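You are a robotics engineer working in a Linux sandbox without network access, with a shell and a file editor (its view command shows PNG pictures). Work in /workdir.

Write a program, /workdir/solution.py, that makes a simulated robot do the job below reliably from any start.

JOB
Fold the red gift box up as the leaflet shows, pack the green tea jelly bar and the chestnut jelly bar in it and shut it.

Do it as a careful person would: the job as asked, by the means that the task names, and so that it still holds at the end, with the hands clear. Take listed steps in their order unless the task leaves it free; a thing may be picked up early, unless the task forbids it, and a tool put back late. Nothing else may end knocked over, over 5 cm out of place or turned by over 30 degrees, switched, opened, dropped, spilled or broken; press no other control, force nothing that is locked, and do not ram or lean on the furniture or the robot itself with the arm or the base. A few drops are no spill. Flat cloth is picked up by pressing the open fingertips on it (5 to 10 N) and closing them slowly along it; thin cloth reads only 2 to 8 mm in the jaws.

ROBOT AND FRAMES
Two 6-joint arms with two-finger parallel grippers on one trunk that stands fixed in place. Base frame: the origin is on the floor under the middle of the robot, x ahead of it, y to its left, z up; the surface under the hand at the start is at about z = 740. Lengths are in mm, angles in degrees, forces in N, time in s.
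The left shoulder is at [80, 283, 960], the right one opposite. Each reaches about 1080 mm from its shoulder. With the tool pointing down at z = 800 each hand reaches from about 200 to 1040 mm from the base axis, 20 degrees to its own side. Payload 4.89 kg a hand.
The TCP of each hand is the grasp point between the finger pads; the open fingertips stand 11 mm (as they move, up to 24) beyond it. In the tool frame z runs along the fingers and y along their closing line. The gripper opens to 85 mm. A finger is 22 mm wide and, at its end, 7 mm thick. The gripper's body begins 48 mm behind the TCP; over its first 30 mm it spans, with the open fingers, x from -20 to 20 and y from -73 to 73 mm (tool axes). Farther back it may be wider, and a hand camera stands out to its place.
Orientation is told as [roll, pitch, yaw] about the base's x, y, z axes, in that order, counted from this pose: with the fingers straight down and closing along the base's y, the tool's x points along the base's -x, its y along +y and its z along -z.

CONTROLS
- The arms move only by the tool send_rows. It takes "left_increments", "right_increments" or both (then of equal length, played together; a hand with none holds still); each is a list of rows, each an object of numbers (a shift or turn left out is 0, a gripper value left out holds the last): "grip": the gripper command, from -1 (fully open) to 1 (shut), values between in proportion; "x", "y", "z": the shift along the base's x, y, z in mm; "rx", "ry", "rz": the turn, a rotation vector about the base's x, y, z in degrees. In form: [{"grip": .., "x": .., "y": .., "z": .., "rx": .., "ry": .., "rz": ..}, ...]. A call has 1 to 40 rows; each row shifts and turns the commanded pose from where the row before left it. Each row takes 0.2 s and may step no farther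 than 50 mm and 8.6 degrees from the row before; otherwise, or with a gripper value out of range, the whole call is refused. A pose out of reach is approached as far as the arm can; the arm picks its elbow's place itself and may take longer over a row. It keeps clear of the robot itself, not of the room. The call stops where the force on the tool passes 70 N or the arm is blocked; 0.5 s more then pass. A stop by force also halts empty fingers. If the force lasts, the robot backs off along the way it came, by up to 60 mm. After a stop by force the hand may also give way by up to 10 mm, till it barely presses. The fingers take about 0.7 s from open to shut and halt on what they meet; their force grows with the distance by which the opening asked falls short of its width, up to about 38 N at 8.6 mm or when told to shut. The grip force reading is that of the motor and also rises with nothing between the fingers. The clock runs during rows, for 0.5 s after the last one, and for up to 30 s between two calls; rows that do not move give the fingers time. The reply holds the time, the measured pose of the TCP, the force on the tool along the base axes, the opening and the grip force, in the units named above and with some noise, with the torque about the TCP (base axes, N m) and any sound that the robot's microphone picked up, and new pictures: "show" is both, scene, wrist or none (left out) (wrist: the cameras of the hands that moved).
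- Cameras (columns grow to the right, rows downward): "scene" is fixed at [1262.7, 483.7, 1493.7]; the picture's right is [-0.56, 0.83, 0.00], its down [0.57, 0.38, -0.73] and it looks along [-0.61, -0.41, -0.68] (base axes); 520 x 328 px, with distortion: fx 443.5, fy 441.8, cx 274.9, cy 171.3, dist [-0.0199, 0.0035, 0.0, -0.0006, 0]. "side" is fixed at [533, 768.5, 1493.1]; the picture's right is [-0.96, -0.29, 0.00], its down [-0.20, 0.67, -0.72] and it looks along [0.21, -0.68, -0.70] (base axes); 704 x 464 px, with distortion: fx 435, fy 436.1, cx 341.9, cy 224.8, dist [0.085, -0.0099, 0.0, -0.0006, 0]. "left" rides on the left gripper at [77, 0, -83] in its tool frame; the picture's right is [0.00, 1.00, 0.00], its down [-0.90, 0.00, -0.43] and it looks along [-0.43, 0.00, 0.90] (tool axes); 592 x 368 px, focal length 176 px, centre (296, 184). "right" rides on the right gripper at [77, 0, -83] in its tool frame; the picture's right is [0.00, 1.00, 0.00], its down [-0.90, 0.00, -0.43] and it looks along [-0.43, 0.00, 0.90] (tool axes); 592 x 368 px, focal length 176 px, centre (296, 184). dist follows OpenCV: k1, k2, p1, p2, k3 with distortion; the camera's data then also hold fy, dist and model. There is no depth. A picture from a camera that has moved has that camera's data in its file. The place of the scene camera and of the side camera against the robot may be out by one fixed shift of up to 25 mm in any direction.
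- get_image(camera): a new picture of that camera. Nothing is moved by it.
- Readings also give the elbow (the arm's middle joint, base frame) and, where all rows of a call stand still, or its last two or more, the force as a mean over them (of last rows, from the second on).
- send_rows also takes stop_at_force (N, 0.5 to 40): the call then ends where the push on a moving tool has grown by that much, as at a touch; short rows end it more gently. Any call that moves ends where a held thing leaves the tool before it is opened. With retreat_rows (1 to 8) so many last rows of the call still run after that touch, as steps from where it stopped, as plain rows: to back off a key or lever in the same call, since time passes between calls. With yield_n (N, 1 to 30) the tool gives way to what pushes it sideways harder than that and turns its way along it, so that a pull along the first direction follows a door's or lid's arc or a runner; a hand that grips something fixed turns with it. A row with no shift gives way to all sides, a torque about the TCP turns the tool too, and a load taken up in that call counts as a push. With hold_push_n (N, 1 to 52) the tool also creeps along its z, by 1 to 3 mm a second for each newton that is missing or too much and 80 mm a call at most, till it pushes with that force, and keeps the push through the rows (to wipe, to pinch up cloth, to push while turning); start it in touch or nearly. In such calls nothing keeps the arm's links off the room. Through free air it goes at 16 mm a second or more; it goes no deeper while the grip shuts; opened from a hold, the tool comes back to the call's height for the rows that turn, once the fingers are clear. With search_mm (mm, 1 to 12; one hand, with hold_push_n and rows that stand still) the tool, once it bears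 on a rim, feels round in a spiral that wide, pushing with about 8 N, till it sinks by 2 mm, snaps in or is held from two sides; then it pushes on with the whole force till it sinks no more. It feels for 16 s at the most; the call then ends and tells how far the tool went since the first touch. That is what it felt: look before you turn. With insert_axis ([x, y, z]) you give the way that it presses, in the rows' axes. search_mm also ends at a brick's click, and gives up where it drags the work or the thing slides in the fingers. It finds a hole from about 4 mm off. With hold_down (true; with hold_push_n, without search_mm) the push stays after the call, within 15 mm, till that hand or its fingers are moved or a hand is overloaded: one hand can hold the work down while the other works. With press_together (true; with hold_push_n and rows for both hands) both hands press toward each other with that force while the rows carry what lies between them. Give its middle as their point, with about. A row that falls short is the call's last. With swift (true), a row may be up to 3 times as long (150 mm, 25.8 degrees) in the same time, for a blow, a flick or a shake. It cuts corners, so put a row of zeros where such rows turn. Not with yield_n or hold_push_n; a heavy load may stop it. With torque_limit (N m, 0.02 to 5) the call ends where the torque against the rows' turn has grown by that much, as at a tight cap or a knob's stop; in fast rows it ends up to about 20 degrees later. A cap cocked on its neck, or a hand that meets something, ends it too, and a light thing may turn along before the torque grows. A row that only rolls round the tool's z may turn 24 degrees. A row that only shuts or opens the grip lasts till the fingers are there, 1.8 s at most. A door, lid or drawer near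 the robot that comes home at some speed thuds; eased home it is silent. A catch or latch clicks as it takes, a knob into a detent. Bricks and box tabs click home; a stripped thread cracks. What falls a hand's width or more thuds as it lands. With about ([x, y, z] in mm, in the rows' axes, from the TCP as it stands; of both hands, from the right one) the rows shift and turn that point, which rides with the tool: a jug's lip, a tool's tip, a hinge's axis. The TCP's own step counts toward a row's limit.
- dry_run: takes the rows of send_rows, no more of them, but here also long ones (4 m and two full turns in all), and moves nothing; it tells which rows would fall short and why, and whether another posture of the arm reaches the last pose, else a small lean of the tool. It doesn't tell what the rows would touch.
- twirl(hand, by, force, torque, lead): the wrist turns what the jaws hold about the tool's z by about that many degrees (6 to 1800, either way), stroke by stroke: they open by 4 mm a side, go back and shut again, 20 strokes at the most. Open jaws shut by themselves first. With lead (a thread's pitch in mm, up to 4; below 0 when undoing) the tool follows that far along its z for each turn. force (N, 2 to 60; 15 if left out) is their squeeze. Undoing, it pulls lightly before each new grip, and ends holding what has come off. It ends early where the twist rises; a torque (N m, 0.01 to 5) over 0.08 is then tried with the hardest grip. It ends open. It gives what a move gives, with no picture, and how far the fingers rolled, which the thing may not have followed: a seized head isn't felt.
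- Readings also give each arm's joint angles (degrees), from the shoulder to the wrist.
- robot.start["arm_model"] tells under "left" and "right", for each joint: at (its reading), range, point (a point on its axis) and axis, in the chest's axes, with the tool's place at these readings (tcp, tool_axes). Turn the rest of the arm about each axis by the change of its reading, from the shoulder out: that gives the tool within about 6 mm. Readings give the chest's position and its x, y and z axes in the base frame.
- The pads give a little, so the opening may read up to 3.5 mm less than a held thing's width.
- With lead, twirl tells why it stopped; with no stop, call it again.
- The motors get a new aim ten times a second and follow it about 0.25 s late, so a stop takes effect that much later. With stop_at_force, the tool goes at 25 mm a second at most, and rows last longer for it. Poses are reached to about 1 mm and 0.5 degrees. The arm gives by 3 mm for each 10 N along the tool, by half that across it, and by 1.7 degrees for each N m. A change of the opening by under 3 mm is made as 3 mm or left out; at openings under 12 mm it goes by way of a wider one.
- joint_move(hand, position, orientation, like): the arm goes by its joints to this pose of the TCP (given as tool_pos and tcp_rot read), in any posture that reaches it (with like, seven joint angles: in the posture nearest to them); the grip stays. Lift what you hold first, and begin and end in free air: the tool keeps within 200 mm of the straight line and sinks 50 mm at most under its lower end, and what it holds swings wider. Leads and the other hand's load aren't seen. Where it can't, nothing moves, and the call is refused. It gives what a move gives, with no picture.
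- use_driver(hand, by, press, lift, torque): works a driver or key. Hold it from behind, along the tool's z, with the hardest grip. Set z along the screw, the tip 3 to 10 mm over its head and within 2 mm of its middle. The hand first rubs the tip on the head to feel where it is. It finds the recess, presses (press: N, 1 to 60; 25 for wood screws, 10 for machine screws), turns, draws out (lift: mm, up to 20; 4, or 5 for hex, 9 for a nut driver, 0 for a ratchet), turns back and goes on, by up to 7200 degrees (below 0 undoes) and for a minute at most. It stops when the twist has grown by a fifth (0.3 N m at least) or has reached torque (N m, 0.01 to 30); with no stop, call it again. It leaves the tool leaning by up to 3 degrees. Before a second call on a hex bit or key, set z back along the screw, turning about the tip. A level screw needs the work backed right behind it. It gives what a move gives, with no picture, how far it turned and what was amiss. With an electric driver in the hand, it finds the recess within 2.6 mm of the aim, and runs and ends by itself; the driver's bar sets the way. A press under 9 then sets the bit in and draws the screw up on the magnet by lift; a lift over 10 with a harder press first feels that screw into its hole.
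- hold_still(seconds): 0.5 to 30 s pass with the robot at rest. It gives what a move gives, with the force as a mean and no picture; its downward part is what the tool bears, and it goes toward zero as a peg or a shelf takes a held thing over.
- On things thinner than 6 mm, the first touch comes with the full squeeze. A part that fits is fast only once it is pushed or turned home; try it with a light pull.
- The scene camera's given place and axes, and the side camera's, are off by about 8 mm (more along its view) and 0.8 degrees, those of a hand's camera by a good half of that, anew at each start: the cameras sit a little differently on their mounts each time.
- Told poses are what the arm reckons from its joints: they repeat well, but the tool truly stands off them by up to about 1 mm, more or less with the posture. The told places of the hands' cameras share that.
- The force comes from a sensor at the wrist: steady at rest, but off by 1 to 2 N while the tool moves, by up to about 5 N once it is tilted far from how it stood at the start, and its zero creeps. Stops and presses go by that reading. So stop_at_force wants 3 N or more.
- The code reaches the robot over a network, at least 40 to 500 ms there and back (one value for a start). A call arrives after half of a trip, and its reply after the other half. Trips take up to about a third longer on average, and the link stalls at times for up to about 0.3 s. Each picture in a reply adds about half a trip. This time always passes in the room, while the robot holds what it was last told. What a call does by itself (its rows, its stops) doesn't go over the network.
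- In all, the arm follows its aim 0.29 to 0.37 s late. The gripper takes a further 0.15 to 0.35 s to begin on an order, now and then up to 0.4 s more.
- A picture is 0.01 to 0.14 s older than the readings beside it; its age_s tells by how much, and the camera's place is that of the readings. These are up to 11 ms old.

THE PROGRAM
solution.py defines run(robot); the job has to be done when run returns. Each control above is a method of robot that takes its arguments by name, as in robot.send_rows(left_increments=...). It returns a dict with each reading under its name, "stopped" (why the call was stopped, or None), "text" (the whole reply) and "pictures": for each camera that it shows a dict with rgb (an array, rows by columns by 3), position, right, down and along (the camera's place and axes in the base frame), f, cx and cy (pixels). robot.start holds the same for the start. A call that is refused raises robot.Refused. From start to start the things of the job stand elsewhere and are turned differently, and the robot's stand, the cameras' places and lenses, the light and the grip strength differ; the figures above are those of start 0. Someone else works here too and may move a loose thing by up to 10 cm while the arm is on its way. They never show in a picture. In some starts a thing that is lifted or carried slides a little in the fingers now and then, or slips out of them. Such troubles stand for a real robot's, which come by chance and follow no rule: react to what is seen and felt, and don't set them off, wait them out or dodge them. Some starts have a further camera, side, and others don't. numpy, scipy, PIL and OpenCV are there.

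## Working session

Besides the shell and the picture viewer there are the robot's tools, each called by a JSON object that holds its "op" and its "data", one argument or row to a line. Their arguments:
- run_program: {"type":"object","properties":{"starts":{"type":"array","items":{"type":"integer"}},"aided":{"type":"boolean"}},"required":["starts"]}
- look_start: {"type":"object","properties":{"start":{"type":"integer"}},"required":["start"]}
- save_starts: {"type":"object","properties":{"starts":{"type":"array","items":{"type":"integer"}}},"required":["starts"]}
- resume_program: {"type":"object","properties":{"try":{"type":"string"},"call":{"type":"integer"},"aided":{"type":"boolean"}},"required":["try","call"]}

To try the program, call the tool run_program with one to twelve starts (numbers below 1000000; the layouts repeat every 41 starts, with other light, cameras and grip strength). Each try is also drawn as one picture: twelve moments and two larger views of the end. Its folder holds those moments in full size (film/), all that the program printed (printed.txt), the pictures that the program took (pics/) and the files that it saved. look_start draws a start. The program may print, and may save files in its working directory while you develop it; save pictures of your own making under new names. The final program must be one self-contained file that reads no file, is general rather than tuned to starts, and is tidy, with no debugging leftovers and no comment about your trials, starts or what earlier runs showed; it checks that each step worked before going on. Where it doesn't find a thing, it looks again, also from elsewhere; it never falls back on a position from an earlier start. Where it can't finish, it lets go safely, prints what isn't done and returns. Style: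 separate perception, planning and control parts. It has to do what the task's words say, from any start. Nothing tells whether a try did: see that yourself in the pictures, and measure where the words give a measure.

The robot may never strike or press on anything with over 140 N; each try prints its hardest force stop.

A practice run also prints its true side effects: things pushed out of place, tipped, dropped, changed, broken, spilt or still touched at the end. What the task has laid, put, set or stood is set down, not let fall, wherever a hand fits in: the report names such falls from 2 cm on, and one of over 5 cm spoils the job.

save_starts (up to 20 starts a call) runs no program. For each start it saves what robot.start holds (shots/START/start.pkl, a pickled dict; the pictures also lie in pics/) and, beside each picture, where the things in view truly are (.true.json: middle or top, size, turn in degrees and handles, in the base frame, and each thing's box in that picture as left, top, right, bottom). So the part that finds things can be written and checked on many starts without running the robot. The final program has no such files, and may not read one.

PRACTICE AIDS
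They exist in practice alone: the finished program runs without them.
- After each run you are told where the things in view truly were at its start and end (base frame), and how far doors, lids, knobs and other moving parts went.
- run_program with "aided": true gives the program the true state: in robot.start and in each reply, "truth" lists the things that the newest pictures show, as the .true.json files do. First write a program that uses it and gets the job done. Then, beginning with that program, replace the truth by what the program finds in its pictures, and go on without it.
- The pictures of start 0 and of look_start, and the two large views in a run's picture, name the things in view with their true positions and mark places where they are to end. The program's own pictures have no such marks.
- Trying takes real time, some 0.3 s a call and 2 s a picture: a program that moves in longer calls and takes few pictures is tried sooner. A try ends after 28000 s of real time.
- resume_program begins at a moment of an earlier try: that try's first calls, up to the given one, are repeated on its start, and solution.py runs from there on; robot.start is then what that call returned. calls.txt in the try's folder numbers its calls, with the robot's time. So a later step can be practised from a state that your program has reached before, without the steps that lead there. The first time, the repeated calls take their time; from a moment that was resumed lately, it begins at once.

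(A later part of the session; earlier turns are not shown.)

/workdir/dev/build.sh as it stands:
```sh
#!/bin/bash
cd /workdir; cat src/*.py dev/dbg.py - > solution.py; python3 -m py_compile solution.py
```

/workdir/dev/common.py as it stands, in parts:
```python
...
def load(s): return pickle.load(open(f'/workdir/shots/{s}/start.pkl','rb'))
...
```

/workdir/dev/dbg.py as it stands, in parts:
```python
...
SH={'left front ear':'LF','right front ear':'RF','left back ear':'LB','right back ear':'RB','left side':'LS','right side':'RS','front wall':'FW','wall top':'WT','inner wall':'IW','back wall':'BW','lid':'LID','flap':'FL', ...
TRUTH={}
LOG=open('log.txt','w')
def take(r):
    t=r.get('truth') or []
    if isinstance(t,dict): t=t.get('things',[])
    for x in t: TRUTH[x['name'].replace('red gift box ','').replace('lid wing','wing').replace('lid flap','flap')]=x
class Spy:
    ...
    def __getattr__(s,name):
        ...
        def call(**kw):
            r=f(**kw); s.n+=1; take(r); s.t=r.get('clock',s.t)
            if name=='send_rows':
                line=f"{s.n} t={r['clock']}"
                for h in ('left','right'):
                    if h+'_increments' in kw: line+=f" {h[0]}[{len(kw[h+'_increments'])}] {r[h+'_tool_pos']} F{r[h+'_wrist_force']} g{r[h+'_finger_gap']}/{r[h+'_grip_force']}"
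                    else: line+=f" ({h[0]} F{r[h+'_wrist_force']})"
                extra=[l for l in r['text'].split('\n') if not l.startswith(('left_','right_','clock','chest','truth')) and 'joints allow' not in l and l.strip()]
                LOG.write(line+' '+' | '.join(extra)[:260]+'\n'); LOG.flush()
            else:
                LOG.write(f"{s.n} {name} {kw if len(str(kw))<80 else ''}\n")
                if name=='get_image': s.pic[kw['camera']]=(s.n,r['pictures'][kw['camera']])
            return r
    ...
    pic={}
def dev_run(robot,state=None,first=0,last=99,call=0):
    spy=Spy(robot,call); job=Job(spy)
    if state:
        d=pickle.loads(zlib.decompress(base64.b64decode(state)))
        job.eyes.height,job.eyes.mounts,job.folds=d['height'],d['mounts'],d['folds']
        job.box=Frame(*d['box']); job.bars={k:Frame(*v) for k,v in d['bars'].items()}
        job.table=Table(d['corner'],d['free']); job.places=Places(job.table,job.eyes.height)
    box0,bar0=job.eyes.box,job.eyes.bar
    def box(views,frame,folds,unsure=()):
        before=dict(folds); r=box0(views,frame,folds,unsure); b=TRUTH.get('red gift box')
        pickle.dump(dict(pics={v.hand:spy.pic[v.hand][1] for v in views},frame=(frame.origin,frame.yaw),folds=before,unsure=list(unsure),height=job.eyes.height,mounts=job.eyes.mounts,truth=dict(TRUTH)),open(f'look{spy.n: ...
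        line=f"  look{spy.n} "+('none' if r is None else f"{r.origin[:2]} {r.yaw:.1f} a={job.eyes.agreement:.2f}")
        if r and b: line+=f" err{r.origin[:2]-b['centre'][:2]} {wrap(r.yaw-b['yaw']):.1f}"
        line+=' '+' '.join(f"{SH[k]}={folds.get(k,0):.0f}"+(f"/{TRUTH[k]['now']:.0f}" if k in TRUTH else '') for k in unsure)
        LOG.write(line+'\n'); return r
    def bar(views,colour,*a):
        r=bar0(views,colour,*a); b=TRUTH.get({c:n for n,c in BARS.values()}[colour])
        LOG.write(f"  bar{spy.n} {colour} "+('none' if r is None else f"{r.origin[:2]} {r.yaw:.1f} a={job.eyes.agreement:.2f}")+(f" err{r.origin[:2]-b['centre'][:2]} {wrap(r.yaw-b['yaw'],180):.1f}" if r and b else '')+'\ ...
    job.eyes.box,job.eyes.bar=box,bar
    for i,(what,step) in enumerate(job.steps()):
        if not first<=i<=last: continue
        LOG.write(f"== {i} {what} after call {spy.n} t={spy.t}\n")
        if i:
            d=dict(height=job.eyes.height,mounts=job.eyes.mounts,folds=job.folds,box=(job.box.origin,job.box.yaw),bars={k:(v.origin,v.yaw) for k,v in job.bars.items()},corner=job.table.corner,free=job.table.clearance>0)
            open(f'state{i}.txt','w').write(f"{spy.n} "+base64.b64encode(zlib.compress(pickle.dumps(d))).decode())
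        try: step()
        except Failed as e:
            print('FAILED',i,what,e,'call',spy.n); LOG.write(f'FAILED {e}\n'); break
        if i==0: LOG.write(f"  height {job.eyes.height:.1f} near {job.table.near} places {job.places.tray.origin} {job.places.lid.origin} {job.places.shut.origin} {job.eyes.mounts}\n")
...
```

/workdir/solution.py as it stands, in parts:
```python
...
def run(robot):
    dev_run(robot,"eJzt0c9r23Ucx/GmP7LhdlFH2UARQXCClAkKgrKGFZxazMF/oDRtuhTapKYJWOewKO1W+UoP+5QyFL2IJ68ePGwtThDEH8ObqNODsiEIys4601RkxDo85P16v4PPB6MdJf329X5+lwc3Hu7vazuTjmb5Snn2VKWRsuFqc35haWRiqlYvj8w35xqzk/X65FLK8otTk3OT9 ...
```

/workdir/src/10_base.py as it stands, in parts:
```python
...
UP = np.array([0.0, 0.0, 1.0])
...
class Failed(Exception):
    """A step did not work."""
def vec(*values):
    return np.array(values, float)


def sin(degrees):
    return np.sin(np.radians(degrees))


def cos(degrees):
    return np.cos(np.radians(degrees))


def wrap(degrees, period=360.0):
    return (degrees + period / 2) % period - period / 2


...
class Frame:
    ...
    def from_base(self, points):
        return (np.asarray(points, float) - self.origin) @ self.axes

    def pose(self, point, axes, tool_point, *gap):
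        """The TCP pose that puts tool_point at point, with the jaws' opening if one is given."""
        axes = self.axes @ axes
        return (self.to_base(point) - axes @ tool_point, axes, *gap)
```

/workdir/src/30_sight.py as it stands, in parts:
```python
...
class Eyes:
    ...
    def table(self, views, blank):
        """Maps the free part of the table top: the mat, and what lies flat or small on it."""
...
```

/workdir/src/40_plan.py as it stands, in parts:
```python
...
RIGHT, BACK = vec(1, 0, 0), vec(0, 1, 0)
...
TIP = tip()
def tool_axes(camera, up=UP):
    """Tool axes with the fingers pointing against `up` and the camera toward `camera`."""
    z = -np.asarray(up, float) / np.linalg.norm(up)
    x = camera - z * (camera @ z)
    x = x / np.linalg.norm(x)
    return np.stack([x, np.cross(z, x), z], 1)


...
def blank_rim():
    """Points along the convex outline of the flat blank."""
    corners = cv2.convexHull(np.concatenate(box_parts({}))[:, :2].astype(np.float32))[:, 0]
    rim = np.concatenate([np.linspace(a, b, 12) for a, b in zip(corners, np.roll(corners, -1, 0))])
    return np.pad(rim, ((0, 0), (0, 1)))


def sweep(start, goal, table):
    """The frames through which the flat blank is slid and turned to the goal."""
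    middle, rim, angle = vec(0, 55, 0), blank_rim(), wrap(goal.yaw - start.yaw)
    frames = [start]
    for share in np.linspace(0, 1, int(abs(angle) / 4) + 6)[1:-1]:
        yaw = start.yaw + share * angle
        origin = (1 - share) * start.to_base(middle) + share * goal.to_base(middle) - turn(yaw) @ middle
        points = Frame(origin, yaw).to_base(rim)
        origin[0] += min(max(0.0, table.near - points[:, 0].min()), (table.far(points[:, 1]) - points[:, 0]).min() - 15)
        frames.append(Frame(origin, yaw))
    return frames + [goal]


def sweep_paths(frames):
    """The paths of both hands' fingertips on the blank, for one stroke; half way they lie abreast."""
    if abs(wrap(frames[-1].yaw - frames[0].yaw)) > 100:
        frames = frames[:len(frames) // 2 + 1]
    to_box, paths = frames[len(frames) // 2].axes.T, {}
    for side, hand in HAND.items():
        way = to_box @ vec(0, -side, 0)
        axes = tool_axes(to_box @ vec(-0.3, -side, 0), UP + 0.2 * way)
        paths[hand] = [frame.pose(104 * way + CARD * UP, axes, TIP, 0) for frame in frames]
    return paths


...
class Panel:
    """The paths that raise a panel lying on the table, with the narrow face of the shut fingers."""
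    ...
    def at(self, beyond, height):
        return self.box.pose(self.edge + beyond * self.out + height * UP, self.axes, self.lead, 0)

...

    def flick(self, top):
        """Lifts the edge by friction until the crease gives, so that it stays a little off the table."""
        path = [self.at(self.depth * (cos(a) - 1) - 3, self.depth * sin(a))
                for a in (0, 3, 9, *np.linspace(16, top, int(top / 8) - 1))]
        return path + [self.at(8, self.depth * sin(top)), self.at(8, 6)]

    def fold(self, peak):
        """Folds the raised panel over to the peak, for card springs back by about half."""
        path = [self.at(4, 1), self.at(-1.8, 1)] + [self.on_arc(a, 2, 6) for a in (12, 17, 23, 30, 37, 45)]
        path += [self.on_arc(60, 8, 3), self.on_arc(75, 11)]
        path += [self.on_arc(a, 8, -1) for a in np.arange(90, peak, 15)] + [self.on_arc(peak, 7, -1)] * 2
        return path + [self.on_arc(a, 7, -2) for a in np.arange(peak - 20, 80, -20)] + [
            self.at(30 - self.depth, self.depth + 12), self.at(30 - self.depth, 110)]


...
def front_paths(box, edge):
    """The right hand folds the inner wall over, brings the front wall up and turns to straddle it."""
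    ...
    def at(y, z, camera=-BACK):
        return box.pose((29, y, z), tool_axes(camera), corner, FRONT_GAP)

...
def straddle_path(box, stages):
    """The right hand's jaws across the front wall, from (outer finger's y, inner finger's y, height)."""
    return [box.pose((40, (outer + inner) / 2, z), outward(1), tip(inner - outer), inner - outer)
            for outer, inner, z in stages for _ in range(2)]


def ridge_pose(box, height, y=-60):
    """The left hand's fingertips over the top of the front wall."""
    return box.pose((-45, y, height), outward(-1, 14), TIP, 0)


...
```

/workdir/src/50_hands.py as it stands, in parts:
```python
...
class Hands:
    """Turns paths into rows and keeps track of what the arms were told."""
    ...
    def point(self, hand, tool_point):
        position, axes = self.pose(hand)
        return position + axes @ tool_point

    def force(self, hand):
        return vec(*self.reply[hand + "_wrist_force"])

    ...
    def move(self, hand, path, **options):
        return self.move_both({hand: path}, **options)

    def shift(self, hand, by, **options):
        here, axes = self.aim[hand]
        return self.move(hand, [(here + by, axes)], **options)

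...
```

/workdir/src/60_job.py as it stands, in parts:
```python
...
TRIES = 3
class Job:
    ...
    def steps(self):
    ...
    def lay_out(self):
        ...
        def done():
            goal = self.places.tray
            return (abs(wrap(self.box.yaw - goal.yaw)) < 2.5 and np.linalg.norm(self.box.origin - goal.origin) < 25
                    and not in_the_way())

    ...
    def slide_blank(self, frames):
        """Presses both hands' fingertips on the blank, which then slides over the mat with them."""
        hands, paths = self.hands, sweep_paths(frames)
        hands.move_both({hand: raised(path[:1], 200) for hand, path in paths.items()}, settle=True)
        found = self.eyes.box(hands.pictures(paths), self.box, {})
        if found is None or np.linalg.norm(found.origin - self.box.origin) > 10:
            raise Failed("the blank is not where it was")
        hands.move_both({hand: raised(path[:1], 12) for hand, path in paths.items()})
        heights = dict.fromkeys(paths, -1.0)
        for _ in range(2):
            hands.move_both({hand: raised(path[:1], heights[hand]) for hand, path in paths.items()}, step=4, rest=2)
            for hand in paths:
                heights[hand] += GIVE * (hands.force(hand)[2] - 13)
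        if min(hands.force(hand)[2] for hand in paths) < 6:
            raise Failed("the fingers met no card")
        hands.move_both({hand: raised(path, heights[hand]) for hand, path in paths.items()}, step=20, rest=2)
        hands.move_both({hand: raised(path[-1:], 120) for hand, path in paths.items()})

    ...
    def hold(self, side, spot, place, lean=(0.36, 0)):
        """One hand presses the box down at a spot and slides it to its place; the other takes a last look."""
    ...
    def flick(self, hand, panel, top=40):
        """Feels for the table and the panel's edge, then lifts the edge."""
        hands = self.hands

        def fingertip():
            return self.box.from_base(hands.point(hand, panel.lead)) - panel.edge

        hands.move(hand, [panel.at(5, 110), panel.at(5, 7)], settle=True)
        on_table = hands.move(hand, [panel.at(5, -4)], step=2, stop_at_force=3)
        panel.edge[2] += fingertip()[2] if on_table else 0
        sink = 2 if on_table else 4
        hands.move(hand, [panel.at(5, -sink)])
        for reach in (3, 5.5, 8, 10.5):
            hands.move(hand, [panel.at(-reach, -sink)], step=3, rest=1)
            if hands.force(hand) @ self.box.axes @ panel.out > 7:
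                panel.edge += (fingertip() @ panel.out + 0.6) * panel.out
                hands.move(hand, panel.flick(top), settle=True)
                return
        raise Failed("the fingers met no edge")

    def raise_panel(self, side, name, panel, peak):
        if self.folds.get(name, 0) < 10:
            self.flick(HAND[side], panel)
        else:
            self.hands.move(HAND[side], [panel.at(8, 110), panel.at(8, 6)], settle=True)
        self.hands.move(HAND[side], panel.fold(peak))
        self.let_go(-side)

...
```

```bash
cd /workdir; cut -c1-200 runs/033_start8/printed.txt | head -70; grep -n -B14 -A3 click runs/033_start8/log.txt | cut -c1-170
```

```text
s LF=92 RF=92 LB=93 RB=93 LS=78 RS=80 [571.0, -59.0, 741.0] -92.0 
  ! 2 left joints allow a turn about the tool's z of: [100.0, -240.0]
  ! 3 left joints allow a turn about the tool's z of: [100.0, -240.0]
  ! 4 left joints allow a turn about the tool's z of: [100.0, -240.0]
held LF=92 RF=92 LB=93 RB=93 LS=78 RS=80 [571.0, -59.0, 741.0] -92.0 
  ! 6 right joints allow a turn about the tool's z of: [140.0, -210.0]
  ! 7 right joints allow a turn about the tool's z of: [140.0, -210.0]
  ! 8 right joints allow a turn about the tool's z of: [140.0, -210.0]
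  ! 9 right joints allow a turn about the tool's z of: [140.0, -210.0]
flick -0.2 [-0.1  1.  -0.5] 8.7
  ! 10 right joints allow a turn about the tool's z of: [140.0, -200.0]
   top [-5.2 -1.6  3.4] [0.5 2.2 0.8]
top LF=92 RF=92 LB=93 RB=93 LS=78 RS=80 WT=17 IW=36 [573.0, -60.0, 741.0] -92.0 
  ! 12 right joints allow a turn about the tool's z of: [140.0, -210.0]
  ! 13 right joints allow a turn about the tool's z of: [140.0, -200.0]
up LF=92 RF=92 LB=93 RB=93 LS=78 RS=80 FW=3 WT=14 IW=72 [573.0, -60.0, 741.0] -92.0 
  ! 15 right joints allow a turn about the tool's z of: [140.0, -200.0]
27 [-1.8 -0.2  0.2] up LF=92 RF=92 LB=93 RB=93 LS=78 RS=80 FW=30 WT=13 IW=65 [573.0, -60.0, 741.0] -92.0 
  ! 17 right joints allow a turn about the tool's z of: [140.0, -200.0]
60 [-1.6 -0.6  0.7] up LF=92 RF=92 LB=93 RB=93 LS=78 RS=80 FW=61 WT=13 IW=67 [573.0, -60.0, 741.0] -92.0 
  ! 19 right joints allow a turn about the tool's z of: [140.0, -200.0]
75 [-0.6 -0.2  1.3] up LF=92 RF=92 LB=93 RB=93 LS=78 RS=80 FW=76 WT=13 IW=68 [573.0, -60.0, 741.0] -92.0 
  ! 21 right joints allow a turn about the tool's z of: [140.0, -200.0]
90 [-0.7  0.   1.7] up LF=105 RF=98 LB=93 RB=93 LS=79 RS=81 FW=91 WT=13 IW=68 [573.0, -60.0, 741.0] -92.0 
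  ! 23 right joints allow a turn about the tool's z of: [240.0, -100.0]
spun LF=102 RF=96 LB=93 RB=93 LS=80 RS=81 FW=90 WT=13 IW=70 [573.0, -60.0, 741.0] -92.0 
  ! 25 right joints allow a turn about the tool's z of: [240.0, -100.0]
(-73, -28, 52) [ 0.  -0.7  6. ] 46.4 roll LF=104 RF=98 LB=93 RB=93 LS=83 RS=83 FW=91 WT=13 IW=81 [573.0, -60.0, 741.0] -92.0 
  ! 27 right joints allow a turn about the tool's z of: [240.0, -100.0]
(-65.5, -27, 45) [ 3.  -1.  13.3] 40.3 roll LF=103 RF=97 LB=93 RB=93 LS=85 RS=83 FW=91 WT=11 IW=88 [573.0, -60.0, 741.0] -92.0 
  ! 29 right joints allow a turn about the tool's z of: [240.0, -100.0]
(-65.5, -35, 35) [ 0.8 -1.5  1.9] 31.3 roll LF=91 RF=90 LB=93 RB=93 LS=87 RS=85 FW=90 WT=14 IW=115 [573.0, -60.0, 741.0] -92.0 
  ! 31 left joints allow a turn about the tool's z of: [100.0, -240.0]
  ! 32 right joints allow a turn about the tool's z of: [240.0, -100.0]
(-65.5, -44, 28) [ 1.8 -0.1  4.5] 23.9 roll LF=90 RF=90 LB=93 RB=92 LS=87 RS=86 FW=90 WT=20 IW=123 [571.0, -60.0, 741.0] -92.0 
  ! 34 right joints allow a turn about the tool's z of: [240.0, -100.0]
(-65.5, -52, 23) [ 0.1 -0.6  4.3] 16.4 roll LF=90 RF=90 LB=93 RB=92 LS=87 RS=87 FW=90 WT=34 IW=126 [571.0, -60.0, 741.0] -92.0 
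  ! 36 right joints allow a turn about the tool's z of: [240.0, -100.0]
(-65.5, -58, 21) [-1.  -0.4  1.2] 8.8 roll LF=90 RF=90 LB=93 RB=92 LS=88 RS=88 FW=90 WT=47 IW=127 [570.0, -59.0, 741.0] -92.0 
  ! 38 left joints allow a turn about the tool's z of: [110.0, -240.0]
  ! 38 stopped in row 5 (right hand): the held thing left the tool; the commanded pose is now the measured one
  ! 39 left joints allow a turn about the tool's z of: [110.0, -240.0]
  ! 40 left joints allow a turn about the tool's z of: [110.0, -240.0]
58 [-0.6  0.3  4.5] [-0.2  0.2 -0.1] 8.0 press LS=88 FW=90 WT=51 IW=126 [571.0, -59.0, 741.0] -92.0 
  ! 42 left joints allow a turn about the tool's z of: [110.0, -240.0]
56 [-0.9  0.7  7.3] [-0.5 -0.1  0. ] 7.6 press LS=88 FW=90 WT=52 IW=125 [571.0, -59.0, 741.0] -92.0 
  ! 44 left joints allow a turn about the tool's z of: [110.0, -240.0]
54 [-1.9  1.5 11.4] [-0.8 -0.3  0.4] 7.1 press LS=88 FW=90 WT=55 IW=123 [571.0, -59.0, 741.0] -92.0 
  ! 46 left joints allow a turn about the tool's z of: [110.0, -240.0]
52 [ 0.4  0.7 13.5] [-0.4 -0.4 -0.3] 7.1 press LS=89 FW=90 WT=67 IW=112 [571.0, -59.0, 741.0] -92.0 
  ! 48 left joints allow a turn about the tool's z of: [110.0, -240.0]
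50 [-0.1  0.9 16. ] [-0.2 -0.5 -0.1] 6.7 press LS=89 FW=90 WT=86 IW=94 [571.0, -59.0, 741.0] -92.0 
  ! 50 left joints allow a turn about the tool's z of: [110.0, -240.0]
  ! 50 heard: click, click
48 [-1.5  0.9 18.9] [-0.2 -0.5 -0.1] 6.7 press LS=89 FW=90 WT=87 IW=92 [571.0, -59.0, 741.0] -92.0 
  ! 52 right joints allow a turn about the tool's z of: [240.0, -100.0]
[ 1.3 -0.2 -0.1] 6.3
pinch LF=90 RF=90 LB=93 RB=92 LS=89 RS=89 FW=90 WT=88 IW=92 [571.0, -59.0, 741.0] -92.0 
  ! 54 left joints allow a turn about the tool's z of: [110.0, -150.0]
off LF=90 RF=90 LB=93 RB=92 LS=89 RS=89 FW=90 WT=88 IW=92 [571.0, -59.0, 741.0] -92.0 
  ! 56 right joints allow a turn about the tool's z of: [240.0, -100.0]
open LF=90 RF=90 LB=93 RB=92 LS=89 RS=89 FW=90 WT=87 IW=92 [571.0, -59.0, 741.0] -92.0 
  ! 58 right joints allow a turn about the tool's z of: [240.0, -100.0]
end LF=90 RF=90 LB=93 RB=92 LS=89 RS=89 FW=90 WT=87 IW=92 [571.0, -59.0, 741.0] -92.0 
36-36 t=181.3 (l F[-0.3, -0.5, 0.1]) r[2] [507.8, -96.7, 784.9] F[-1.0, -0.4, 1.2] g8.8 right joints allow a turn about the tool's z of: [240.0, -100.0]
37-37 get_image {'camera': 'side'}
38-38 t=183.4 l[5] [513.1, -5.9, 829.6] F[-0.1, 0.4, 0.3] g0.0 (r F[0.3, 0.0, -0.2]) left joints allow a turn about the tool's z of: [110.0, -240.0] | stopped in row 5 (r
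39-39 t=185.5 l[3] [513.2, -5.9, 829.6] F[0.0, 0.4, 0.6] g0.0 (r F[0.1, 0.0, -0.1]) left joints allow a turn about the tool's z of: [110.0, -240.0]
40-40 t=187.3 l[5] [512.7, -6.7, 822.4] F[-0.6, 0.3, 4.5] g0.0 (r F[-0.2, 0.2, -0.1]) left joints allow a turn about the tool's z of: [110.0, -240.0]
41-41 get_image {'camera': 'side'}
42-42 t=188.9 l[3] [512.8, -6.7, 822.2] F[-0.9, 0.7, 7.3] g0.0 (r F[-0.5, -0.1, 0.0]) left joints allow a turn about the tool's z of: [110.0, -240.0]
43-43 get_image {'camera': 'side'}
44-44 t=190.5 l[3] [513.0, -6.7, 821.9] F[-1.9, 1.5, 11.4] g0.0 (r F[-0.8, -0.3, 0.4]) left joints allow a turn about the tool's z of: [110.0, -240.0]
45-45 get_image {'camera': 'side'}
46-46 t=192.1 l[3] [513.4, -6.9, 820.9] F[0.4, 0.7, 13.5] g0.0 (r F[-0.4, -0.4, -0.3]) left joints allow a turn about the tool's z of: [110.0, -240.0]
47-47 get_image {'camera': 'side'}
48-48 t=193.7 l[3] [513.8, -7.1, 819.3] F[-0.1, 0.9, 16.0] g0.0 (r F[-0.2, -0.5, -0.1]) left joints allow a turn about the tool's z of: [110.0, -240.0]
49-49 get_image {'camera': 'side'}
50:50 t=195.3 l[3] [513.9, -7.1, 819.1] F[-1.5, 0.9, 18.9] g0.0 (r F[-0.2, -0.5, -0.1]) left joints allow a turn about the tool's z of: [110.0, -240.0] | heard: click, cl
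51-51 get_image {'camera': 'side'}
52-52 t=197.5 (l F[-1.6, 1.5, 18.4]) r[4] [507.7, -96.7, 784.8] F[1.3, -0.2, -0.1] g6.3 right joints allow a turn about the tool's z of: [240.0, -100.0]
53-53 get_image {'camera': 'side'}
```

```bash
cd /workdir; python3 - <<'E'
p='dev/dbg.py'; s=open(p).read()
s=s.replace("def dev_run(robot,state=None,first=0,last=99,call=0):","def dev_run(robot,state=None,first=0,last=99,call=0,test=None):")
s=s.replace("    for i,(what,step) in enumerate(job.steps()):\n","    job.spy=spy\n    if test: test(job); LOG.close(); return\n    for i,(what,step) in enumerate(job.steps()):\n")
s=s.replace("                LOG.write(line+' '+' | '.join(extra)[:260]+'\\n'); LOG.flush()","""                LOG.write(line+' '+' | '.join(extra)[:260].replace('the force on the tool changed by as much as was asked; the commanded pose now lies on the row\\'s line, as far along as the tool got','F')+'\\n'); LOG.flush()
                if s.watch: s.show()""")
s=s.replace("    pic={}\n","""    pic={}; watch=None
    def show(s):
        TRUTH.clear()
        for c in s.watch: r=s.r.get_image(camera=c); s.n+=1; take(r)
        b=TRUTH.get('red gift box')
        LOG.write('     T '+' '.join(f"{v}={TRUTH[k]['now']:.0f}" for k,v in SH.items() if k in TRUTH and abs(TRUTH[k]['now'])>1.5)+(f" {b['centre']} {b['yaw']}" if b else '')+f" gaps {r.get('left_finger_gap')} {r.get('right_finger_gap')}\\n")
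""")
open(p,'w').write(s)
E
cat > dev/mkt.sh <<'E'
#!/bin/bash
# mkt.sh RUN state < test source (defines test(job))
cd /workdir; read n st < runs/$1/state$2.txt; echo "resume $1 at call $n"
(cat -; printf '\ndef run(robot):\n    dev_run(robot,"%s",call=%s,test=test)\n' "$st" $n) | dev/build.sh
E
chmod +x dev/mkt.sh
dev/mkt.sh 039_start31 2 <<'E'
def test(job):
    hands=job.hands
    job.hold(1,(25,0),job.box)
    hand='left'
    for lean in (0,2):
        panel=Panel(job.box,(-143,0),-RIGHT,52)
        panel.axes=tool_axes(panel.out,UP-sin(lean)*panel.out)
        tipat=lambda: job.box.from_base(hands.point(hand,panel.lead))-panel.edge
        out=job.box.axes@panel.out
        hands.move(hand,[panel.at(5,110 if lean==0 else 7),panel.at(5,7)],settle=True)
        zero=hands.force(hand)
        hands.move(hand,[panel.at(5,-4)],step=2,stop_at_force=3); panel.edge[2]+=tipat()[2]
        hands.move(hand,[panel.at(5,-2),panel.at(-3,-2)],step=3,rest=2)
        print('lean',lean,'edge',tipat(),hands.force(hand)-zero,'z',panel.edge[2])
        panel.edge+=(tipat()@panel.out)*panel.out
        hands.move(hand,[panel.at(4,-1)])
        for sink in (2,0.8):
          for d in (1.2,2.4,4.0):
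            for hs in ((0,2.7,8),(8,),(0,0.7,1.5,3,5,8)):
                if lean and len(hs)==1: continue
                hands.move(hand,[panel.at(4,-sink),panel.at(1,-sink),panel.at(-d,-sink)],rest=1); f0=hands.force(hand)-zero
                hands.move(hand,[panel.at(-d-(52-np.sqrt(52**2-h*h)),h) for h in hs],rest=1); f1=hands.force(hand)-zero
                print(f"sink {sink} d {d} n {len(hs)} before {f0@out:.1f},{f0[2]:.1f} top {f1@out:.1f},{f1[2]:.1f} {tipat()[[0,2]]}")
                hands.move(hand,[panel.at(5,8),panel.at(5,2)])
E
```

```text
resume 039_start31 at call 101
```

{"op": "resume_program", "data": {
  "try": "039_start31",
  "call": 101,
  "aided": true
}}

```text
start 31: the program ran to its end; ended at 329 s after 106 calls; force stops 0; side effects: gift box is still touched; picture: runs/040_start31/film.png
truly, at the start (base frame, mm): red gift box middle [682.0, 48.0, 741.0], turned 47.0 degrees; green tea jelly bar middle [771.0, 240.0, 751.0], turned 146.0 degrees; red gift box inside top [681.0, 49.0, 742.0], turned 47.0 degrees; chestnut jelly bar middle [747.0, -274.0, 751.0], turned 178.0 degrees; red gift box right lid wing middle [623.0, 250.0, 741.0], turned to 0.0 degrees (shut 90.0, open 0.0); red gift box lid flap middle [491.0, 226.0, 741.0], turned to -0.0 degrees (shut 90.0, open 0.0); red gift box lid middle [552.0, 169.0, 741.0], turned to 0.0 degrees (shut 90.0, open 0.0); red gift box right back ear middle [696.0, 195.0, 741.0], turned to 0.0 degrees (shut 90.0, open 0.0); red gift box back wall middle [616.0, 110.0, 741.0], turned to -0.0 degrees (shut 90.0, open 0.0); red gift box right side middle [762.0, 134.0, 741.0], turned to -0.0 degrees (shut 90.0, open 0.0); red gift box left lid wing middle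 [476.0, 93.0, 741.0], turned to 0.0 degrees (shut 90.0, open 0.0); red gift box left front ear middle [669.0, -100.0, 741.0], turned to -0.0 degrees (shut 90.0, open 0.0); red gift box left side middle [602.0, -37.0, 741.0], turned to -0.0 degrees (shut 90.0, open 0.0); red gift box left back ear middle [536.0, 24.0, 741.0], turned to 0.0 degrees (shut 90.0, open 0.0); red gift box right front ear middle [828.0, 71.0, 741.0], turned to -0.0 degrees (shut 90.0, open 0.0); red gift box front wall middle [748.0, -14.0, 741.0], turned to -0.0 degrees (shut 90.0, open 0.0)
truly, at the end (base frame, mm): red gift box middle [597.0, -2.0, 741.0], turned -88.0 degrees; green tea jelly bar middle [787.0, 393.0, 751.0], turned -90.0 degrees; red gift box inside top [598.0, -2.0, 742.0], turned -88.0 degrees; chestnut jelly bar middle [773.0, -311.0, 751.0], turned 90.0 degrees; red gift box left side middle [592.0, 115.0, 741.0], turned to 0.1 degrees (shut 90.0, open 0.0); red gift box right side middle [601.0, -119.0, 741.0], turned to 0.1 degrees (shut 90.0, open 0.0); red gift box front wall middle [506.0, -5.0, 741.0], turned to 0.0 degrees (shut 90.0, open 0.0); red gift box left front ear middle [501.0, 111.0, 741.0], turned to 0.0 degrees (shut 90.0, open 0.0); red gift box back wall middle [688.0, 2.0, 741.0], turned to 0.1 degrees (shut 90.0, open 0.0); red gift box left back ear middle [682.0, 118.0, 741.0], turned to 0.1 degrees (shut 90.0, open 0.0); red gift box wall top middle [478.0, -7.0, 741.0], turned to -0.5 degrees (shut 90.0, open 0.0); red gift box right front ear middle [510.0, -122.0, 741.0], turned to 0.1 degrees (shut 90.0, open 0.0); red gift box right back ear middle [691.0, -115.0, 741.0], turned to 0.5 degrees (shut 90.0, open 0.0); red gift box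 inner wall middle [450.0, -8.0, 741.0], turned to 0.5 degrees (shut 90.0, open 0.0); red gift box lid middle [775.0, 5.0, 741.0], turned to -0.1 degrees (shut 90.0, open 0.0); red gift box left lid wing middle [774.0, 112.0, 741.0], turned to 0.5 degrees (shut 90.0, open 0.0)
truly, parts that move: red gift box right lid wing turns from 90 (shut) to 0 (open) degrees: 0 at the start, 0 to 0.2 on the way, 0.2 at the end; red gift box lid flap turns from 90 (shut) to 0 (open) degrees: -0 at the start, -0 to -0 on the way, 0 at the end; red gift box lid turns from 90 (shut) to 0 (open) degrees: 0 at the start, -0.1 to 0.2 on the way, -0.1 at the end; red gift box right back ear turns from 90 (shut) to 0 (open) degrees: 0 at the start, 0 to 0.6 on the way, 0.5 at the end; red gift box back wall turns from 90 (shut) to 0 (open) degrees: -0 at the start, -0.1 to 0.1 on the way, 0.1 at the end; red gift box right side turns from 90 (shut) to 0 (open) degrees: -0 at the start, -0 to 0.2 on the way, 0.1 at the end; red gift box left lid wing turns from 90 (shut) to 0 (open) degrees: 0 at the start, 0 to 0.7 on the way, 0.5 at the end; red gift box left front ear turns from 90 (shut) to 0 (open) degrees: -0 at the start, -0 to 0.1 on the way, 0 at the end
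lean 0 edge [ 0.1  0.9 -0.4] [-2.   8.3  7.3] z -0.05725919997269102
sink 2 d 1.2 n 3 before 4.6,4.2 top 0.3,-0.8 [1.5 7. ]
sink 2 d 1.2 n 1 before 3.5,5.1 top 3.0,-1.2 [0.5 6.2]
sink 2 d 1.2 n 6 before 4.5,4.3 top 0.2,-1.0 [1.4 7.8]
sink 2 d 2.4 n 3 before 6.4,4.4 top 5.4,-1.2 [0.5 7.1]
sink 2 d 2.4 n 1 before 6.3,4.6 top 5.5,-0.8 [0.7 6.9]
sink 2 d 2.4 n 6 before 6.8,4.3 top 5.7,-1.4 [0.7 6.5]
sink 2 d 4.0 n 3 before 11.3,5.1 top 9.2,-0.6 [0.9 6.7]
sink 2 d 4.0 n 1 before 10.9,5.2 top 8.7,-0.8 [1.1 6.7]
sink 2 d 4.0 n 6 before 10.7,4.4 top 10.4,0.1 [1.1 6.4]
sink 0.8 d 1.2 n 3 before 3.8,2.0 top 0.3,-0.4 [2.3 7. ]
sink 0.8 d 1.2 n 1 before 2.7,1.8 top 2.8,-1.1 [1.  6.4]
sink 0.8 d 1.2 n 6 before 2.9,1.0 top 3.2,-1.3 [1.1 6.5]
sink 0.8 d 2.4 n 3 before 5.7,1.5 top 5.3,-1.0 [1.3 6.6]
sink 0.8 d 2.4 n 1 before 5.9,1.6 top 5.5,-1.0 [1.2 7.1]
sink 0.8 d 2.4 n 6 before 6.8,1.3 top 4.9,-1.2 [1. 7.]
sink 0.8 d 4.0 n 3 before 10.0,2.5 top 9.3,-0.6 [1.4 6.7]
sink 0.8 d 4.0 n 1 before 10.5,2.1 top 10.7,-0.1 [1.2 6.5]
sink 0.8 d 4.0 n 6 before 10.4,2.1 top 9.6,-0.1 [1.5 7. ]
lean 2 edge [ 0.8  0.1 -0.4] [-2.6  6.2  5.2] z -0.2043736819264268
sink 2 d 1.2 n 3 before 4.3,4.8 top -0.4,-0.2 [1.7 7.2]
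sink 2 d 1.2 n 6 before 3.2,4.7 top 3.9,-0.8 [0.9 7.2]
sink 2 d 2.4 n 3 before 7.1,5.4 top 5.6,-0.2 [0.5 7.8]
sink 2 d 2.4 n 6 before 7.3,5.1 top 7.4,0.2 [0.5 6.9]
sink 2 d 4.0 n 3 before 11.8,5.4 top 10.0,0.4 [1.1 7.5]
sink 2 d 4.0 n 6 before 11.9,5.9 top 10.4,0.8 [1.1 7.4]
sink 0.8 d 1.2 n 3 before 3.4,2.9 top 4.1,-1.1 [0.8 7.5]
sink 0.8 d 1.2 n 6 before 3.0,2.2 top 3.6,-0.6 [0.9 7.2]
sink 0.8 d 2.4 n 3 before 8.3,3.8 top 7.8,-0.1 [0.8 6.6]
sink 0.8 d 2.4 n 6 before 7.6,3.7 top 7.7,-0.1 [0.8 7.1]
sink 0.8 d 4.0 n 3 before 12.2,4.3 top 9.9,0.4 [1.2 6.7]
sink 0.8 d 4.0 n 6 before 10.2,3.3 top 11.1,0.1 [1.4 7.3]
```

```bash
cd /workdir; python3 - <<'E'
p='src/40_plan.py'; s=open(p).read()
a=s.index('    def flick(self, top):'); b=s.index('    def fold(self, peak):')
s=s[:a]+'''    def flick(self, top):
        """Lifts the edge by friction until the crease gives, so that it stays a little off the table."""
        return [self.at(self.depth * (cos(a) - 1) - 4.5 + 1.5 * a / top, self.depth * sin(a))
                for a in (0, 3, 9, *np.linspace(16, top, int(top / 8) - 1))]

'''+s[b:]
s=s.replace('''    middle, rim, angle = vec(0, 55, 0), blank_rim(), wrap(goal.yaw - start.yaw)
    frames = [start]
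    for share in np.linspace(0, 1, int(abs(angle) / 4) + 6)[1:-1]:
''','''    middle, rim, angle = vec(0, 55, 0), blank_rim(), wrap(goal.yaw - start.yaw)
    angle += np.clip(0.4 * angle, -9, 9)    # the fingertips slip a little
    frames = [start]
    for share in np.linspace(0, 1, int(abs(angle) / 8) + 3)[1:]:
''').replace("    return frames + [goal]\n","    return frames\n").replace("if abs(wrap(frames[-1].yaw - frames[0].yaw)) > 100:","if abs(frames[-1].yaw - frames[0].yaw) > 110:")
open(p,'w').write(s)
p='src/60_job.py'; s=open(p).read()
a=s.index('        hands.move(hand, [panel.at(5, 110), panel.at(5, 7)], settle=True)'); b=s.index('    def raise_panel(')
s=s[:a]+'''        def resistance():
            return (hands.force(hand) - free) @ self.box.axes @ panel.out

        hands.move(hand, [panel.at(5, 110), panel.at(5, 7)], settle=True)
        free = hands.force(hand)
        on_table = hands.move(hand, [panel.at(5, -4)], step=2, stop_at_force=3)
        panel.edge[2] += fingertip()[2] if on_table else 0
        sink = 1.5 if on_table else 4
        for _ in range(TRIES):
            for reach in (4, 7, 10):
                hands.move(hand, [panel.at(5, -sink)] * (reach == 4) + [panel.at(-reach, -sink)], step=4, rest=1)
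                if resistance() > 7:
                    break
            else:
                raise Failed("the fingers met no edge")
            panel.edge += (fingertip() @ panel.out + 0.6) * panel.out
            hands.move(hand, panel.flick(top))
            lifted = resistance() > 1.5
            hands.move(hand, [panel.at(8, panel.depth * sin(top)), panel.at(8, 6)], settle=True)
            if lifted:
                return
        raise Failed("the edge did not come up")

'''+s[b:]
s=s.replace("abs(wrap(self.box.yaw - goal.yaw)) < 2.5","abs(wrap(self.box.yaw - goal.yaw)) < 4.5").replace("for hand, path in paths.items()}, step=20, rest=2)","for hand, path in paths.items()}, step=30)")
open(p,'w').write(s)
E
python3 -c "
import pickle;d=pickle.load(open('shots/31/start.pkl','rb'));print(d['pictures'].keys())"
dev/mkt.sh 039_start31 6 <<'E'
def test(job):
    hands=job.hands; self=job
    self.hold(-1, (0, 45), self.places.tray, lean=(0.3, 0.27))
    box, panel = self.box, Panel(self.box, (0, -172), -BACK, 53)
    hands.move("right", [box.pose((70, -170, 130), panel.axes, TIP)])
    self.flick("right", panel, top=50)
    print(panel.edge, box.origin)
    job.spy.watch=['right']
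    for path, step in zip(front_paths(box, panel.edge[1]), (45, 12, 45)):
        hands.move("right", path, step=step)
    for st in [(-73, -28, 52), (-65.5, -27, 45), (-65.5, -35, 35)]:
        hands.move("right", straddle_path(box, [st]), step=6)
    here, axes = hands.aim["left"]
    hands.move("left", [(here + 95 * UP, axes), ridge_pose(box, 110, 20)], settle=True)
    for st in [(-65.5, -44, 28), (-65.5, -52, 23), (-65.5, -58, 21)]:
        hands.move("right", straddle_path(box, [st]), step=6)
    hands.move("left", [ridge_pose(box, 100), ridge_pose(box, 64)], settle=True)
    for height in (54, 51, 48, 46, 44):
        hands.move("left", [ridge_pose(box, height)], step=3, rest=2)
        if hands.clicks >= 2 or hands.force("left")[2] > 32:
            break
    job.spy.watch=['right','left','scene']; job.spy.show()
E
```

```text
dict_keys(['scene', 'right', 'left', 'side'])
resume 039_start31 at call 207
```

{"op": "resume_program", "data": {
  "try": "039_start31",
  "call": 207,
  "aided": true
}}

```text
start 31: the program ran to its end; ended at 460 s after 53 calls; force stops 0; side effects: gift box front is still touched; gift box roll is still touched; gift box inner is still touched; picture: runs/041_start31/film.png
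truly, at the start (base frame, mm): red gift box middle [682.0, 48.0, 741.0], turned 47.0 degrees; green tea jelly bar middle [771.0, 240.0, 751.0], turned 146.0 degrees; red gift box inside top [681.0, 49.0, 742.0], turned 47.0 degrees; chestnut jelly bar middle [747.0, -274.0, 751.0], turned 178.0 degrees; red gift box right lid wing middle [623.0, 250.0, 741.0], turned to 0.0 degrees (shut 90.0, open 0.0); red gift box lid flap middle [491.0, 226.0, 741.0], turned to -0.0 degrees (shut 90.0, open 0.0); red gift box lid middle [552.0, 169.0, 741.0], turned to 0.0 degrees (shut 90.0, open 0.0); red gift box right back ear middle [696.0, 195.0, 741.0], turned to 0.0 degrees (shut 90.0, open 0.0); red gift box back wall middle [616.0, 110.0, 741.0], turned to -0.0 degrees (shut 90.0, open 0.0); red gift box right side middle [762.0, 134.0, 741.0], turned to -0.0 degrees (shut 90.0, open 0.0); red gift box left lid wing middle [476.0, 93.0, 741.0], turned to 0.0 degrees (shut 90.0, open 0.0); red gift box left front ear middle [669.0, -100.0, 741.0], turned to -0.0 degrees (shut 90.0, open 0.0); red gift box left side middle [602.0, -37.0, 741.0], turned to -0.0 degrees (shut 90.0, open 0.0); red gift box left back ear middle [536.0, 24.0, 741.0], turned to 0.0 degrees (shut 90.0, open 0.0); red gift box right front ear middle [828.0, 71.0, 741.0], turned to -0.0 degrees (shut 90.0, open 0.0); red gift box front wall middle [748.0, -14.0, 741.0], turned to -0.0 degrees (shut 90.0, open 0.0)
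truly, at the end (base frame, mm): red gift box middle [594.0, 0.0, 741.0], turned -90.0 degrees; green tea jelly bar middle [787.0, 393.0, 751.0], turned -90.0 degrees; red gift box inside top [595.0, 0.0, 742.0], turned -90.0 degrees; chestnut jelly bar middle [773.0, -311.0, 751.0], turned 90.0 degrees; red gift box right front ear middle [532.0, -62.0, 767.0], turned to 89.7 degrees (shut 90.0, open 0.0); red gift box wall top middle [532.0, 1.0, 794.0], turned to 74.5 degrees (shut 90.0, open 0.0); red gift box inner wall middle [535.0, 1.0, 769.0], turned to 103.3 degrees (shut 90.0, open 0.0); red gift box front wall middle [529.0, 1.0, 767.0], turned to 89.6 degrees (shut 90.0, open 0.0); red gift box left front ear middle [532.0, 63.0, 767.0], turned to 89.7 degrees (shut 90.0, open 0.0); red gift box right side middle [594.0, -91.0, 767.0], turned to 88.7 degrees (shut 90.0, open 0.0); red gift box left side middle [594.0, 92.0, 767.0], turned to 88.7 degrees (shut 90.0, open 0.0); red gift box right back ear middle [657.0, -64.0, 767.0], turned to 88.8 degrees (shut 90.0, open 0.0); red gift box left back ear middle [657.0, 64.0, 767.0], turned to 88.6 degrees (shut 90.0, open 0.0); red gift box back wall middle [685.0, 0.0, 741.0], turned to -0.0 degrees (shut 90.0, open 0.0); red gift box lid middle [772.0, 0.0, 741.0], turned to 0.0 degrees (shut 90.0, open 0.0); red gift box right lid wing middle [775.0, -107.0, 741.0], turned to 0.2 degrees (shut 90.0, open 0.0)
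truly, parts that move: red gift box right lid wing turns from 90 (shut) to 0 (open) degrees: 0 at the start, 0 to 0.2 on the way, 0.2 at the end; red gift box lid flap turns from 90 (shut) to 0 (open) degrees: -0 at the start, -0 to -0 on the way, -0 at the end; red gift box lid turns from 90 (shut) to 0 (open) degrees: 0 at the start, -0.3 to 0.1 on the way, 0 at the end; red gift box right back ear turns from 90 (shut) to 0 (open) degrees: 0 at the start, -34.7 to 89.1 on the way, 88.8 at the end; red gift box back wall turns from 90 (shut) to 0 (open) degrees: -0 at the start, -0.5 to 0.3 on the way, -0 at the end; red gift box right side turns from 90 (shut) to 0 (open) degrees: -0 at the start, -0 to 88.7 on the way, 88.7 at the end; red gift box left lid wing turns from 90 (shut) to 0 (open) degrees: 0 at the start, 0 to 0.6 on the way, 0.5 at the end; red gift box left front ear turns from 90 (shut) to 0 (open) degrees: -0 at the start, -32.6 to 168.5 on the way, 89.7 at the end
[   0.  -170.4    0.1] [593.6  -0.4 740. ]
```

```bash
cd /workdir; tail -42 runs/041_start31/log.txt | cut -c1-170; ls runs/041_start31/pics | tail -6
```

```text
  look217 [593.6  -0.4] -90.2 a=0.92 err[-1.4 -0.4] 0.8 
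218 t=414.8 (l F[1.0, 2.5, 23.2]) r[12] [422.6, -69.8, 894.6] F[0.2, 0.1, 0.3] g0.0/31.7 
219 t=416.9 (l F[-0.5, 1.1, 22.9]) r[7] [405.1, 0.7, 771.6] F[-0.2, -0.3, 1.0] g0.0/31.6 
220 t=418.7 (l F[-0.3, 0.8, 22.8]) r[6] [405.0, -0.3, 764.1] F[-0.9, -0.7, -0.1] g0.0/31.6 stopped in row 6 (right hand): F
221 t=420.5 (l F[0.5, 0.5, 22.7]) r[5] [413.0, 0.9, 764.1] F[-8.0, 0.9, 5.3] g0.0/29.1 
222 t=422.8 (l F[3.0, 1.6, 24.4]) r[8] [433.9, 0.8, 804.4] F[-4.4, -1.6, 1.3] g0.0/28.6 
223 t=424.3 (l F[2.7, 1.3, 24.3]) r[4] [404.6, 0.4, 769.6] F[-0.9, -0.7, 0.6] g0.0/31.3 
224 t=427.4 (l F[3.0, 1.2, 24.8]) r[12] [463.3, -2.0, 799.7] F[-2.3, 0.3, 1.1] g45.5/0.0 
     T LF=90 RF=89 LB=89 RB=89 LS=82 RS=82 FW=5 WT=19 IW=65 [596.0, 0.0, 741.0] -91.0 gaps None None
226 t=431.1 (l F[3.2, 1.0, 24.8]) r[14] [554.8, -2.1, 824.7] F[-2.1, 0.0, 2.1] g45.5/0.6 
     T LF=103 RF=103 LB=89 RB=89 LS=82 RS=82 FW=92 WT=18 IW=62 [596.0, 0.0, 741.0] -91.0 gaps None None
228 t=434.4 (l F[2.9, 1.0, 24.2]) r[12] [542.5, -39.1, 824.7] F[0.1, 0.5, 1.4] g45.9/0.6 
     T LF=91 RF=90 LB=89 RB=89 LS=82 RS=82 FW=89 WT=17 IW=67 [596.0, 0.0, 741.0] -91.0 gaps None None
230 t=435.9 (l F[2.7, 1.3, 24.5]) r[3] [543.7, -39.4, 814.9] F[0.0, -0.4, 3.5] g45.9/0.7 
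     T LF=92 RF=91 LB=89 RB=89 LS=83 RS=82 FW=90 WT=16 IW=82 [596.0, 0.0, 741.0] -91.0 gaps None None
232 t=437.4 (l F[2.6, 1.2, 24.7]) r[3] [547.1, -39.4, 809.6] F[-1.6, 0.2, 2.3] g38.9/0.1 
     T LF=92 RF=91 LB=89 RB=89 LS=83 RS=83 FW=91 WT=17 IW=91 [596.0, 0.0, 741.0] -91.0 gaps None None
234 t=438.9 (l F[3.2, 1.0, 25.0]) r[3] [544.9, -39.4, 802.5] F[0.9, -0.8, 8.8] g31.1/1.3 
     T LF=90 RF=90 LB=89 RB=89 LS=84 RS=84 FW=90 WT=18 IW=106 [596.0, 0.0, 741.0] -91.0 gaps None None
236 t=441.2 l[7] [612.6, 50.4, 868.1] F[1.2, -0.1, -0.8] g0.0/28.6 (r F[0.5, -1.6, 3.1]) 
     T LF=90 RF=90 LB=89 RB=89 LS=85 RS=85 FW=90 WT=20 IW=109 [595.0, 0.0, 741.0] -91.0 gaps None None
238 t=442.7 (l F[1.1, -0.2, -0.9]) r[3] [540.3, -38.9, 796.4] F[1.0, 1.3, 9.0] g22.9/5.3 
     T LF=90 RF=90 LB=89 RB=89 LS=86 RS=86 FW=90 WT=25 IW=117 [595.0, 0.0, 741.0] -91.0 gaps None None
240 t=444.9 (l F[1.4, -0.3, -0.6]) r[3] [535.7, -39.1, 789.5] F[0.5, -0.1, 4.9] g14.1/3.2 
     T LF=90 RF=90 LB=89 RB=89 LS=87 RS=87 FW=90 WT=44 IW=119 [595.0, 0.0, 741.0] -90.0 gaps None None
242 t=446.8 (l F[1.1, -0.6, -1.2]) r[2] [532.5, -39.1, 785.9] F[-0.3, -0.4, 3.0] g8.5/2.0 
     T LF=90 RF=90 LB=89 RB=89 LS=88 RS=88 FW=90 WT=50 IW=125 [594.0, 0.0, 741.0] -90.0 gaps None None
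244 t=448.7 l[5] [534.3, 50.7, 826.8] F[0.7, -0.2, -0.3] g0.0/28.0 (r F[-0.1, 0.2, 0.4]) 
     T LF=90 RF=90 LB=89 RB=89 LS=88 RS=88 FW=90 WT=51 IW=125 [594.0, 0.0, 741.0] -90.0 gaps None None
246 t=450.8 l[6] [534.7, 50.2, 821.2] F[0.8, 0.5, 7.6] g0.0/28.6 (r F[0.1, 0.0, 0.0]) 
     T LF=90 RF=90 LB=89 RB=89 LS=88 RS=88 FW=90 WT=51 IW=125 [594.0, 0.0, 741.0] -90.0 gaps None None
248 t=452.2 l[3] [534.9, 50.2, 820.8] F[0.7, -0.1, 12.4] g0.0/28.4 (r F[-0.5, 0.3, 0.1]) 
     T LF=90 RF=90 LB=89 RB=89 LS=88 RS=88 FW=90 WT=53 IW=123 [594.0, 0.0, 741.0] -90.0 gaps None None
250 t=454.0 l[3] [535.8, 49.4, 819.9] F[0.5, -0.1, 3.3] g0.0/28.5 (r F[-0.9, -0.1, 0.1]) stopped in row 3 (right hand): the held thing left the tool; the commanded pose i
     T LF=90 RF=90 LB=89 RB=89 LS=89 RS=89 FW=90 WT=71 IW=106 [594.0, 0.0, 741.0] -90.0 gaps None None
252 t=455.9 l[5] [535.7, 49.4, 818.9] F[2.9, -3.2, 18.8] g0.0/28.2 (r F[-0.3, 0.1, -0.1]) 
     T LF=90 RF=90 LB=89 RB=89 LS=89 RS=89 FW=90 WT=74 IW=103 [594.0, 0.0, 741.0] -90.0 gaps None None
254 t=457.4 l[3] [536.0, 49.4, 818.8] F[2.6, -3.3, 23.8] g0.0/27.8 (r F[0.2, 0.2, -0.2]) 
     T LF=90 RF=90 LB=89 RB=89 LS=89 RS=89 FW=90 WT=74 IW=103 [594.0, 0.0, 741.0] -90.0 gaps None None
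256 t=458.9 l[3] [536.0, 49.4, 818.7] F[1.7, -3.3, 26.6] g0.0/28.2 (r F[0.1, 0.5, -0.4]) 
     T LF=90 RF=90 LB=89 RB=89 LS=89 RS=89 FW=90 WT=74 IW=103 [594.0, 0.0, 741.0] -90.0 gaps None None
     T LF=90 RF=90 LB=89 RB=89 LS=89 RS=89 FW=90 WT=74 IW=103 [594.0, 0.0, 741.0] -90.0 gaps None None
304_right.json
304_right.png
305_left.json
305_left.png
306_scene.json
306_scene.png
```

```bash
cd /workdir; grep -n '^25[0-9] ' runs/041_start31/calls.txt | head; dev/build.sh <<'E'
def run(robot):
    spy=Spy(robot,253); hands=Hands(spy); spy.watch=['right']
    for i in range(6):
        hands.shift('right',vec(-1,0,0),rest=1)
        if hands.clicks: break
    hands.shift('left',vec(0,0,-1.5),rest=2)
    hands.shift('left',vec(0,0,20),rest=2)
E
```

```text
250:250 454.0 s send_rows
251:251 454.1 s get_image
252:252 455.9 s send_rows
253:253 456.0 s get_image
254:254 457.4 s send_rows
255:255 457.5 s get_image
256:256 458.9 s send_rows
257:257 459.0 s get_image
258:258 459.1 s get_image
259:259 459.3 s get_image
```

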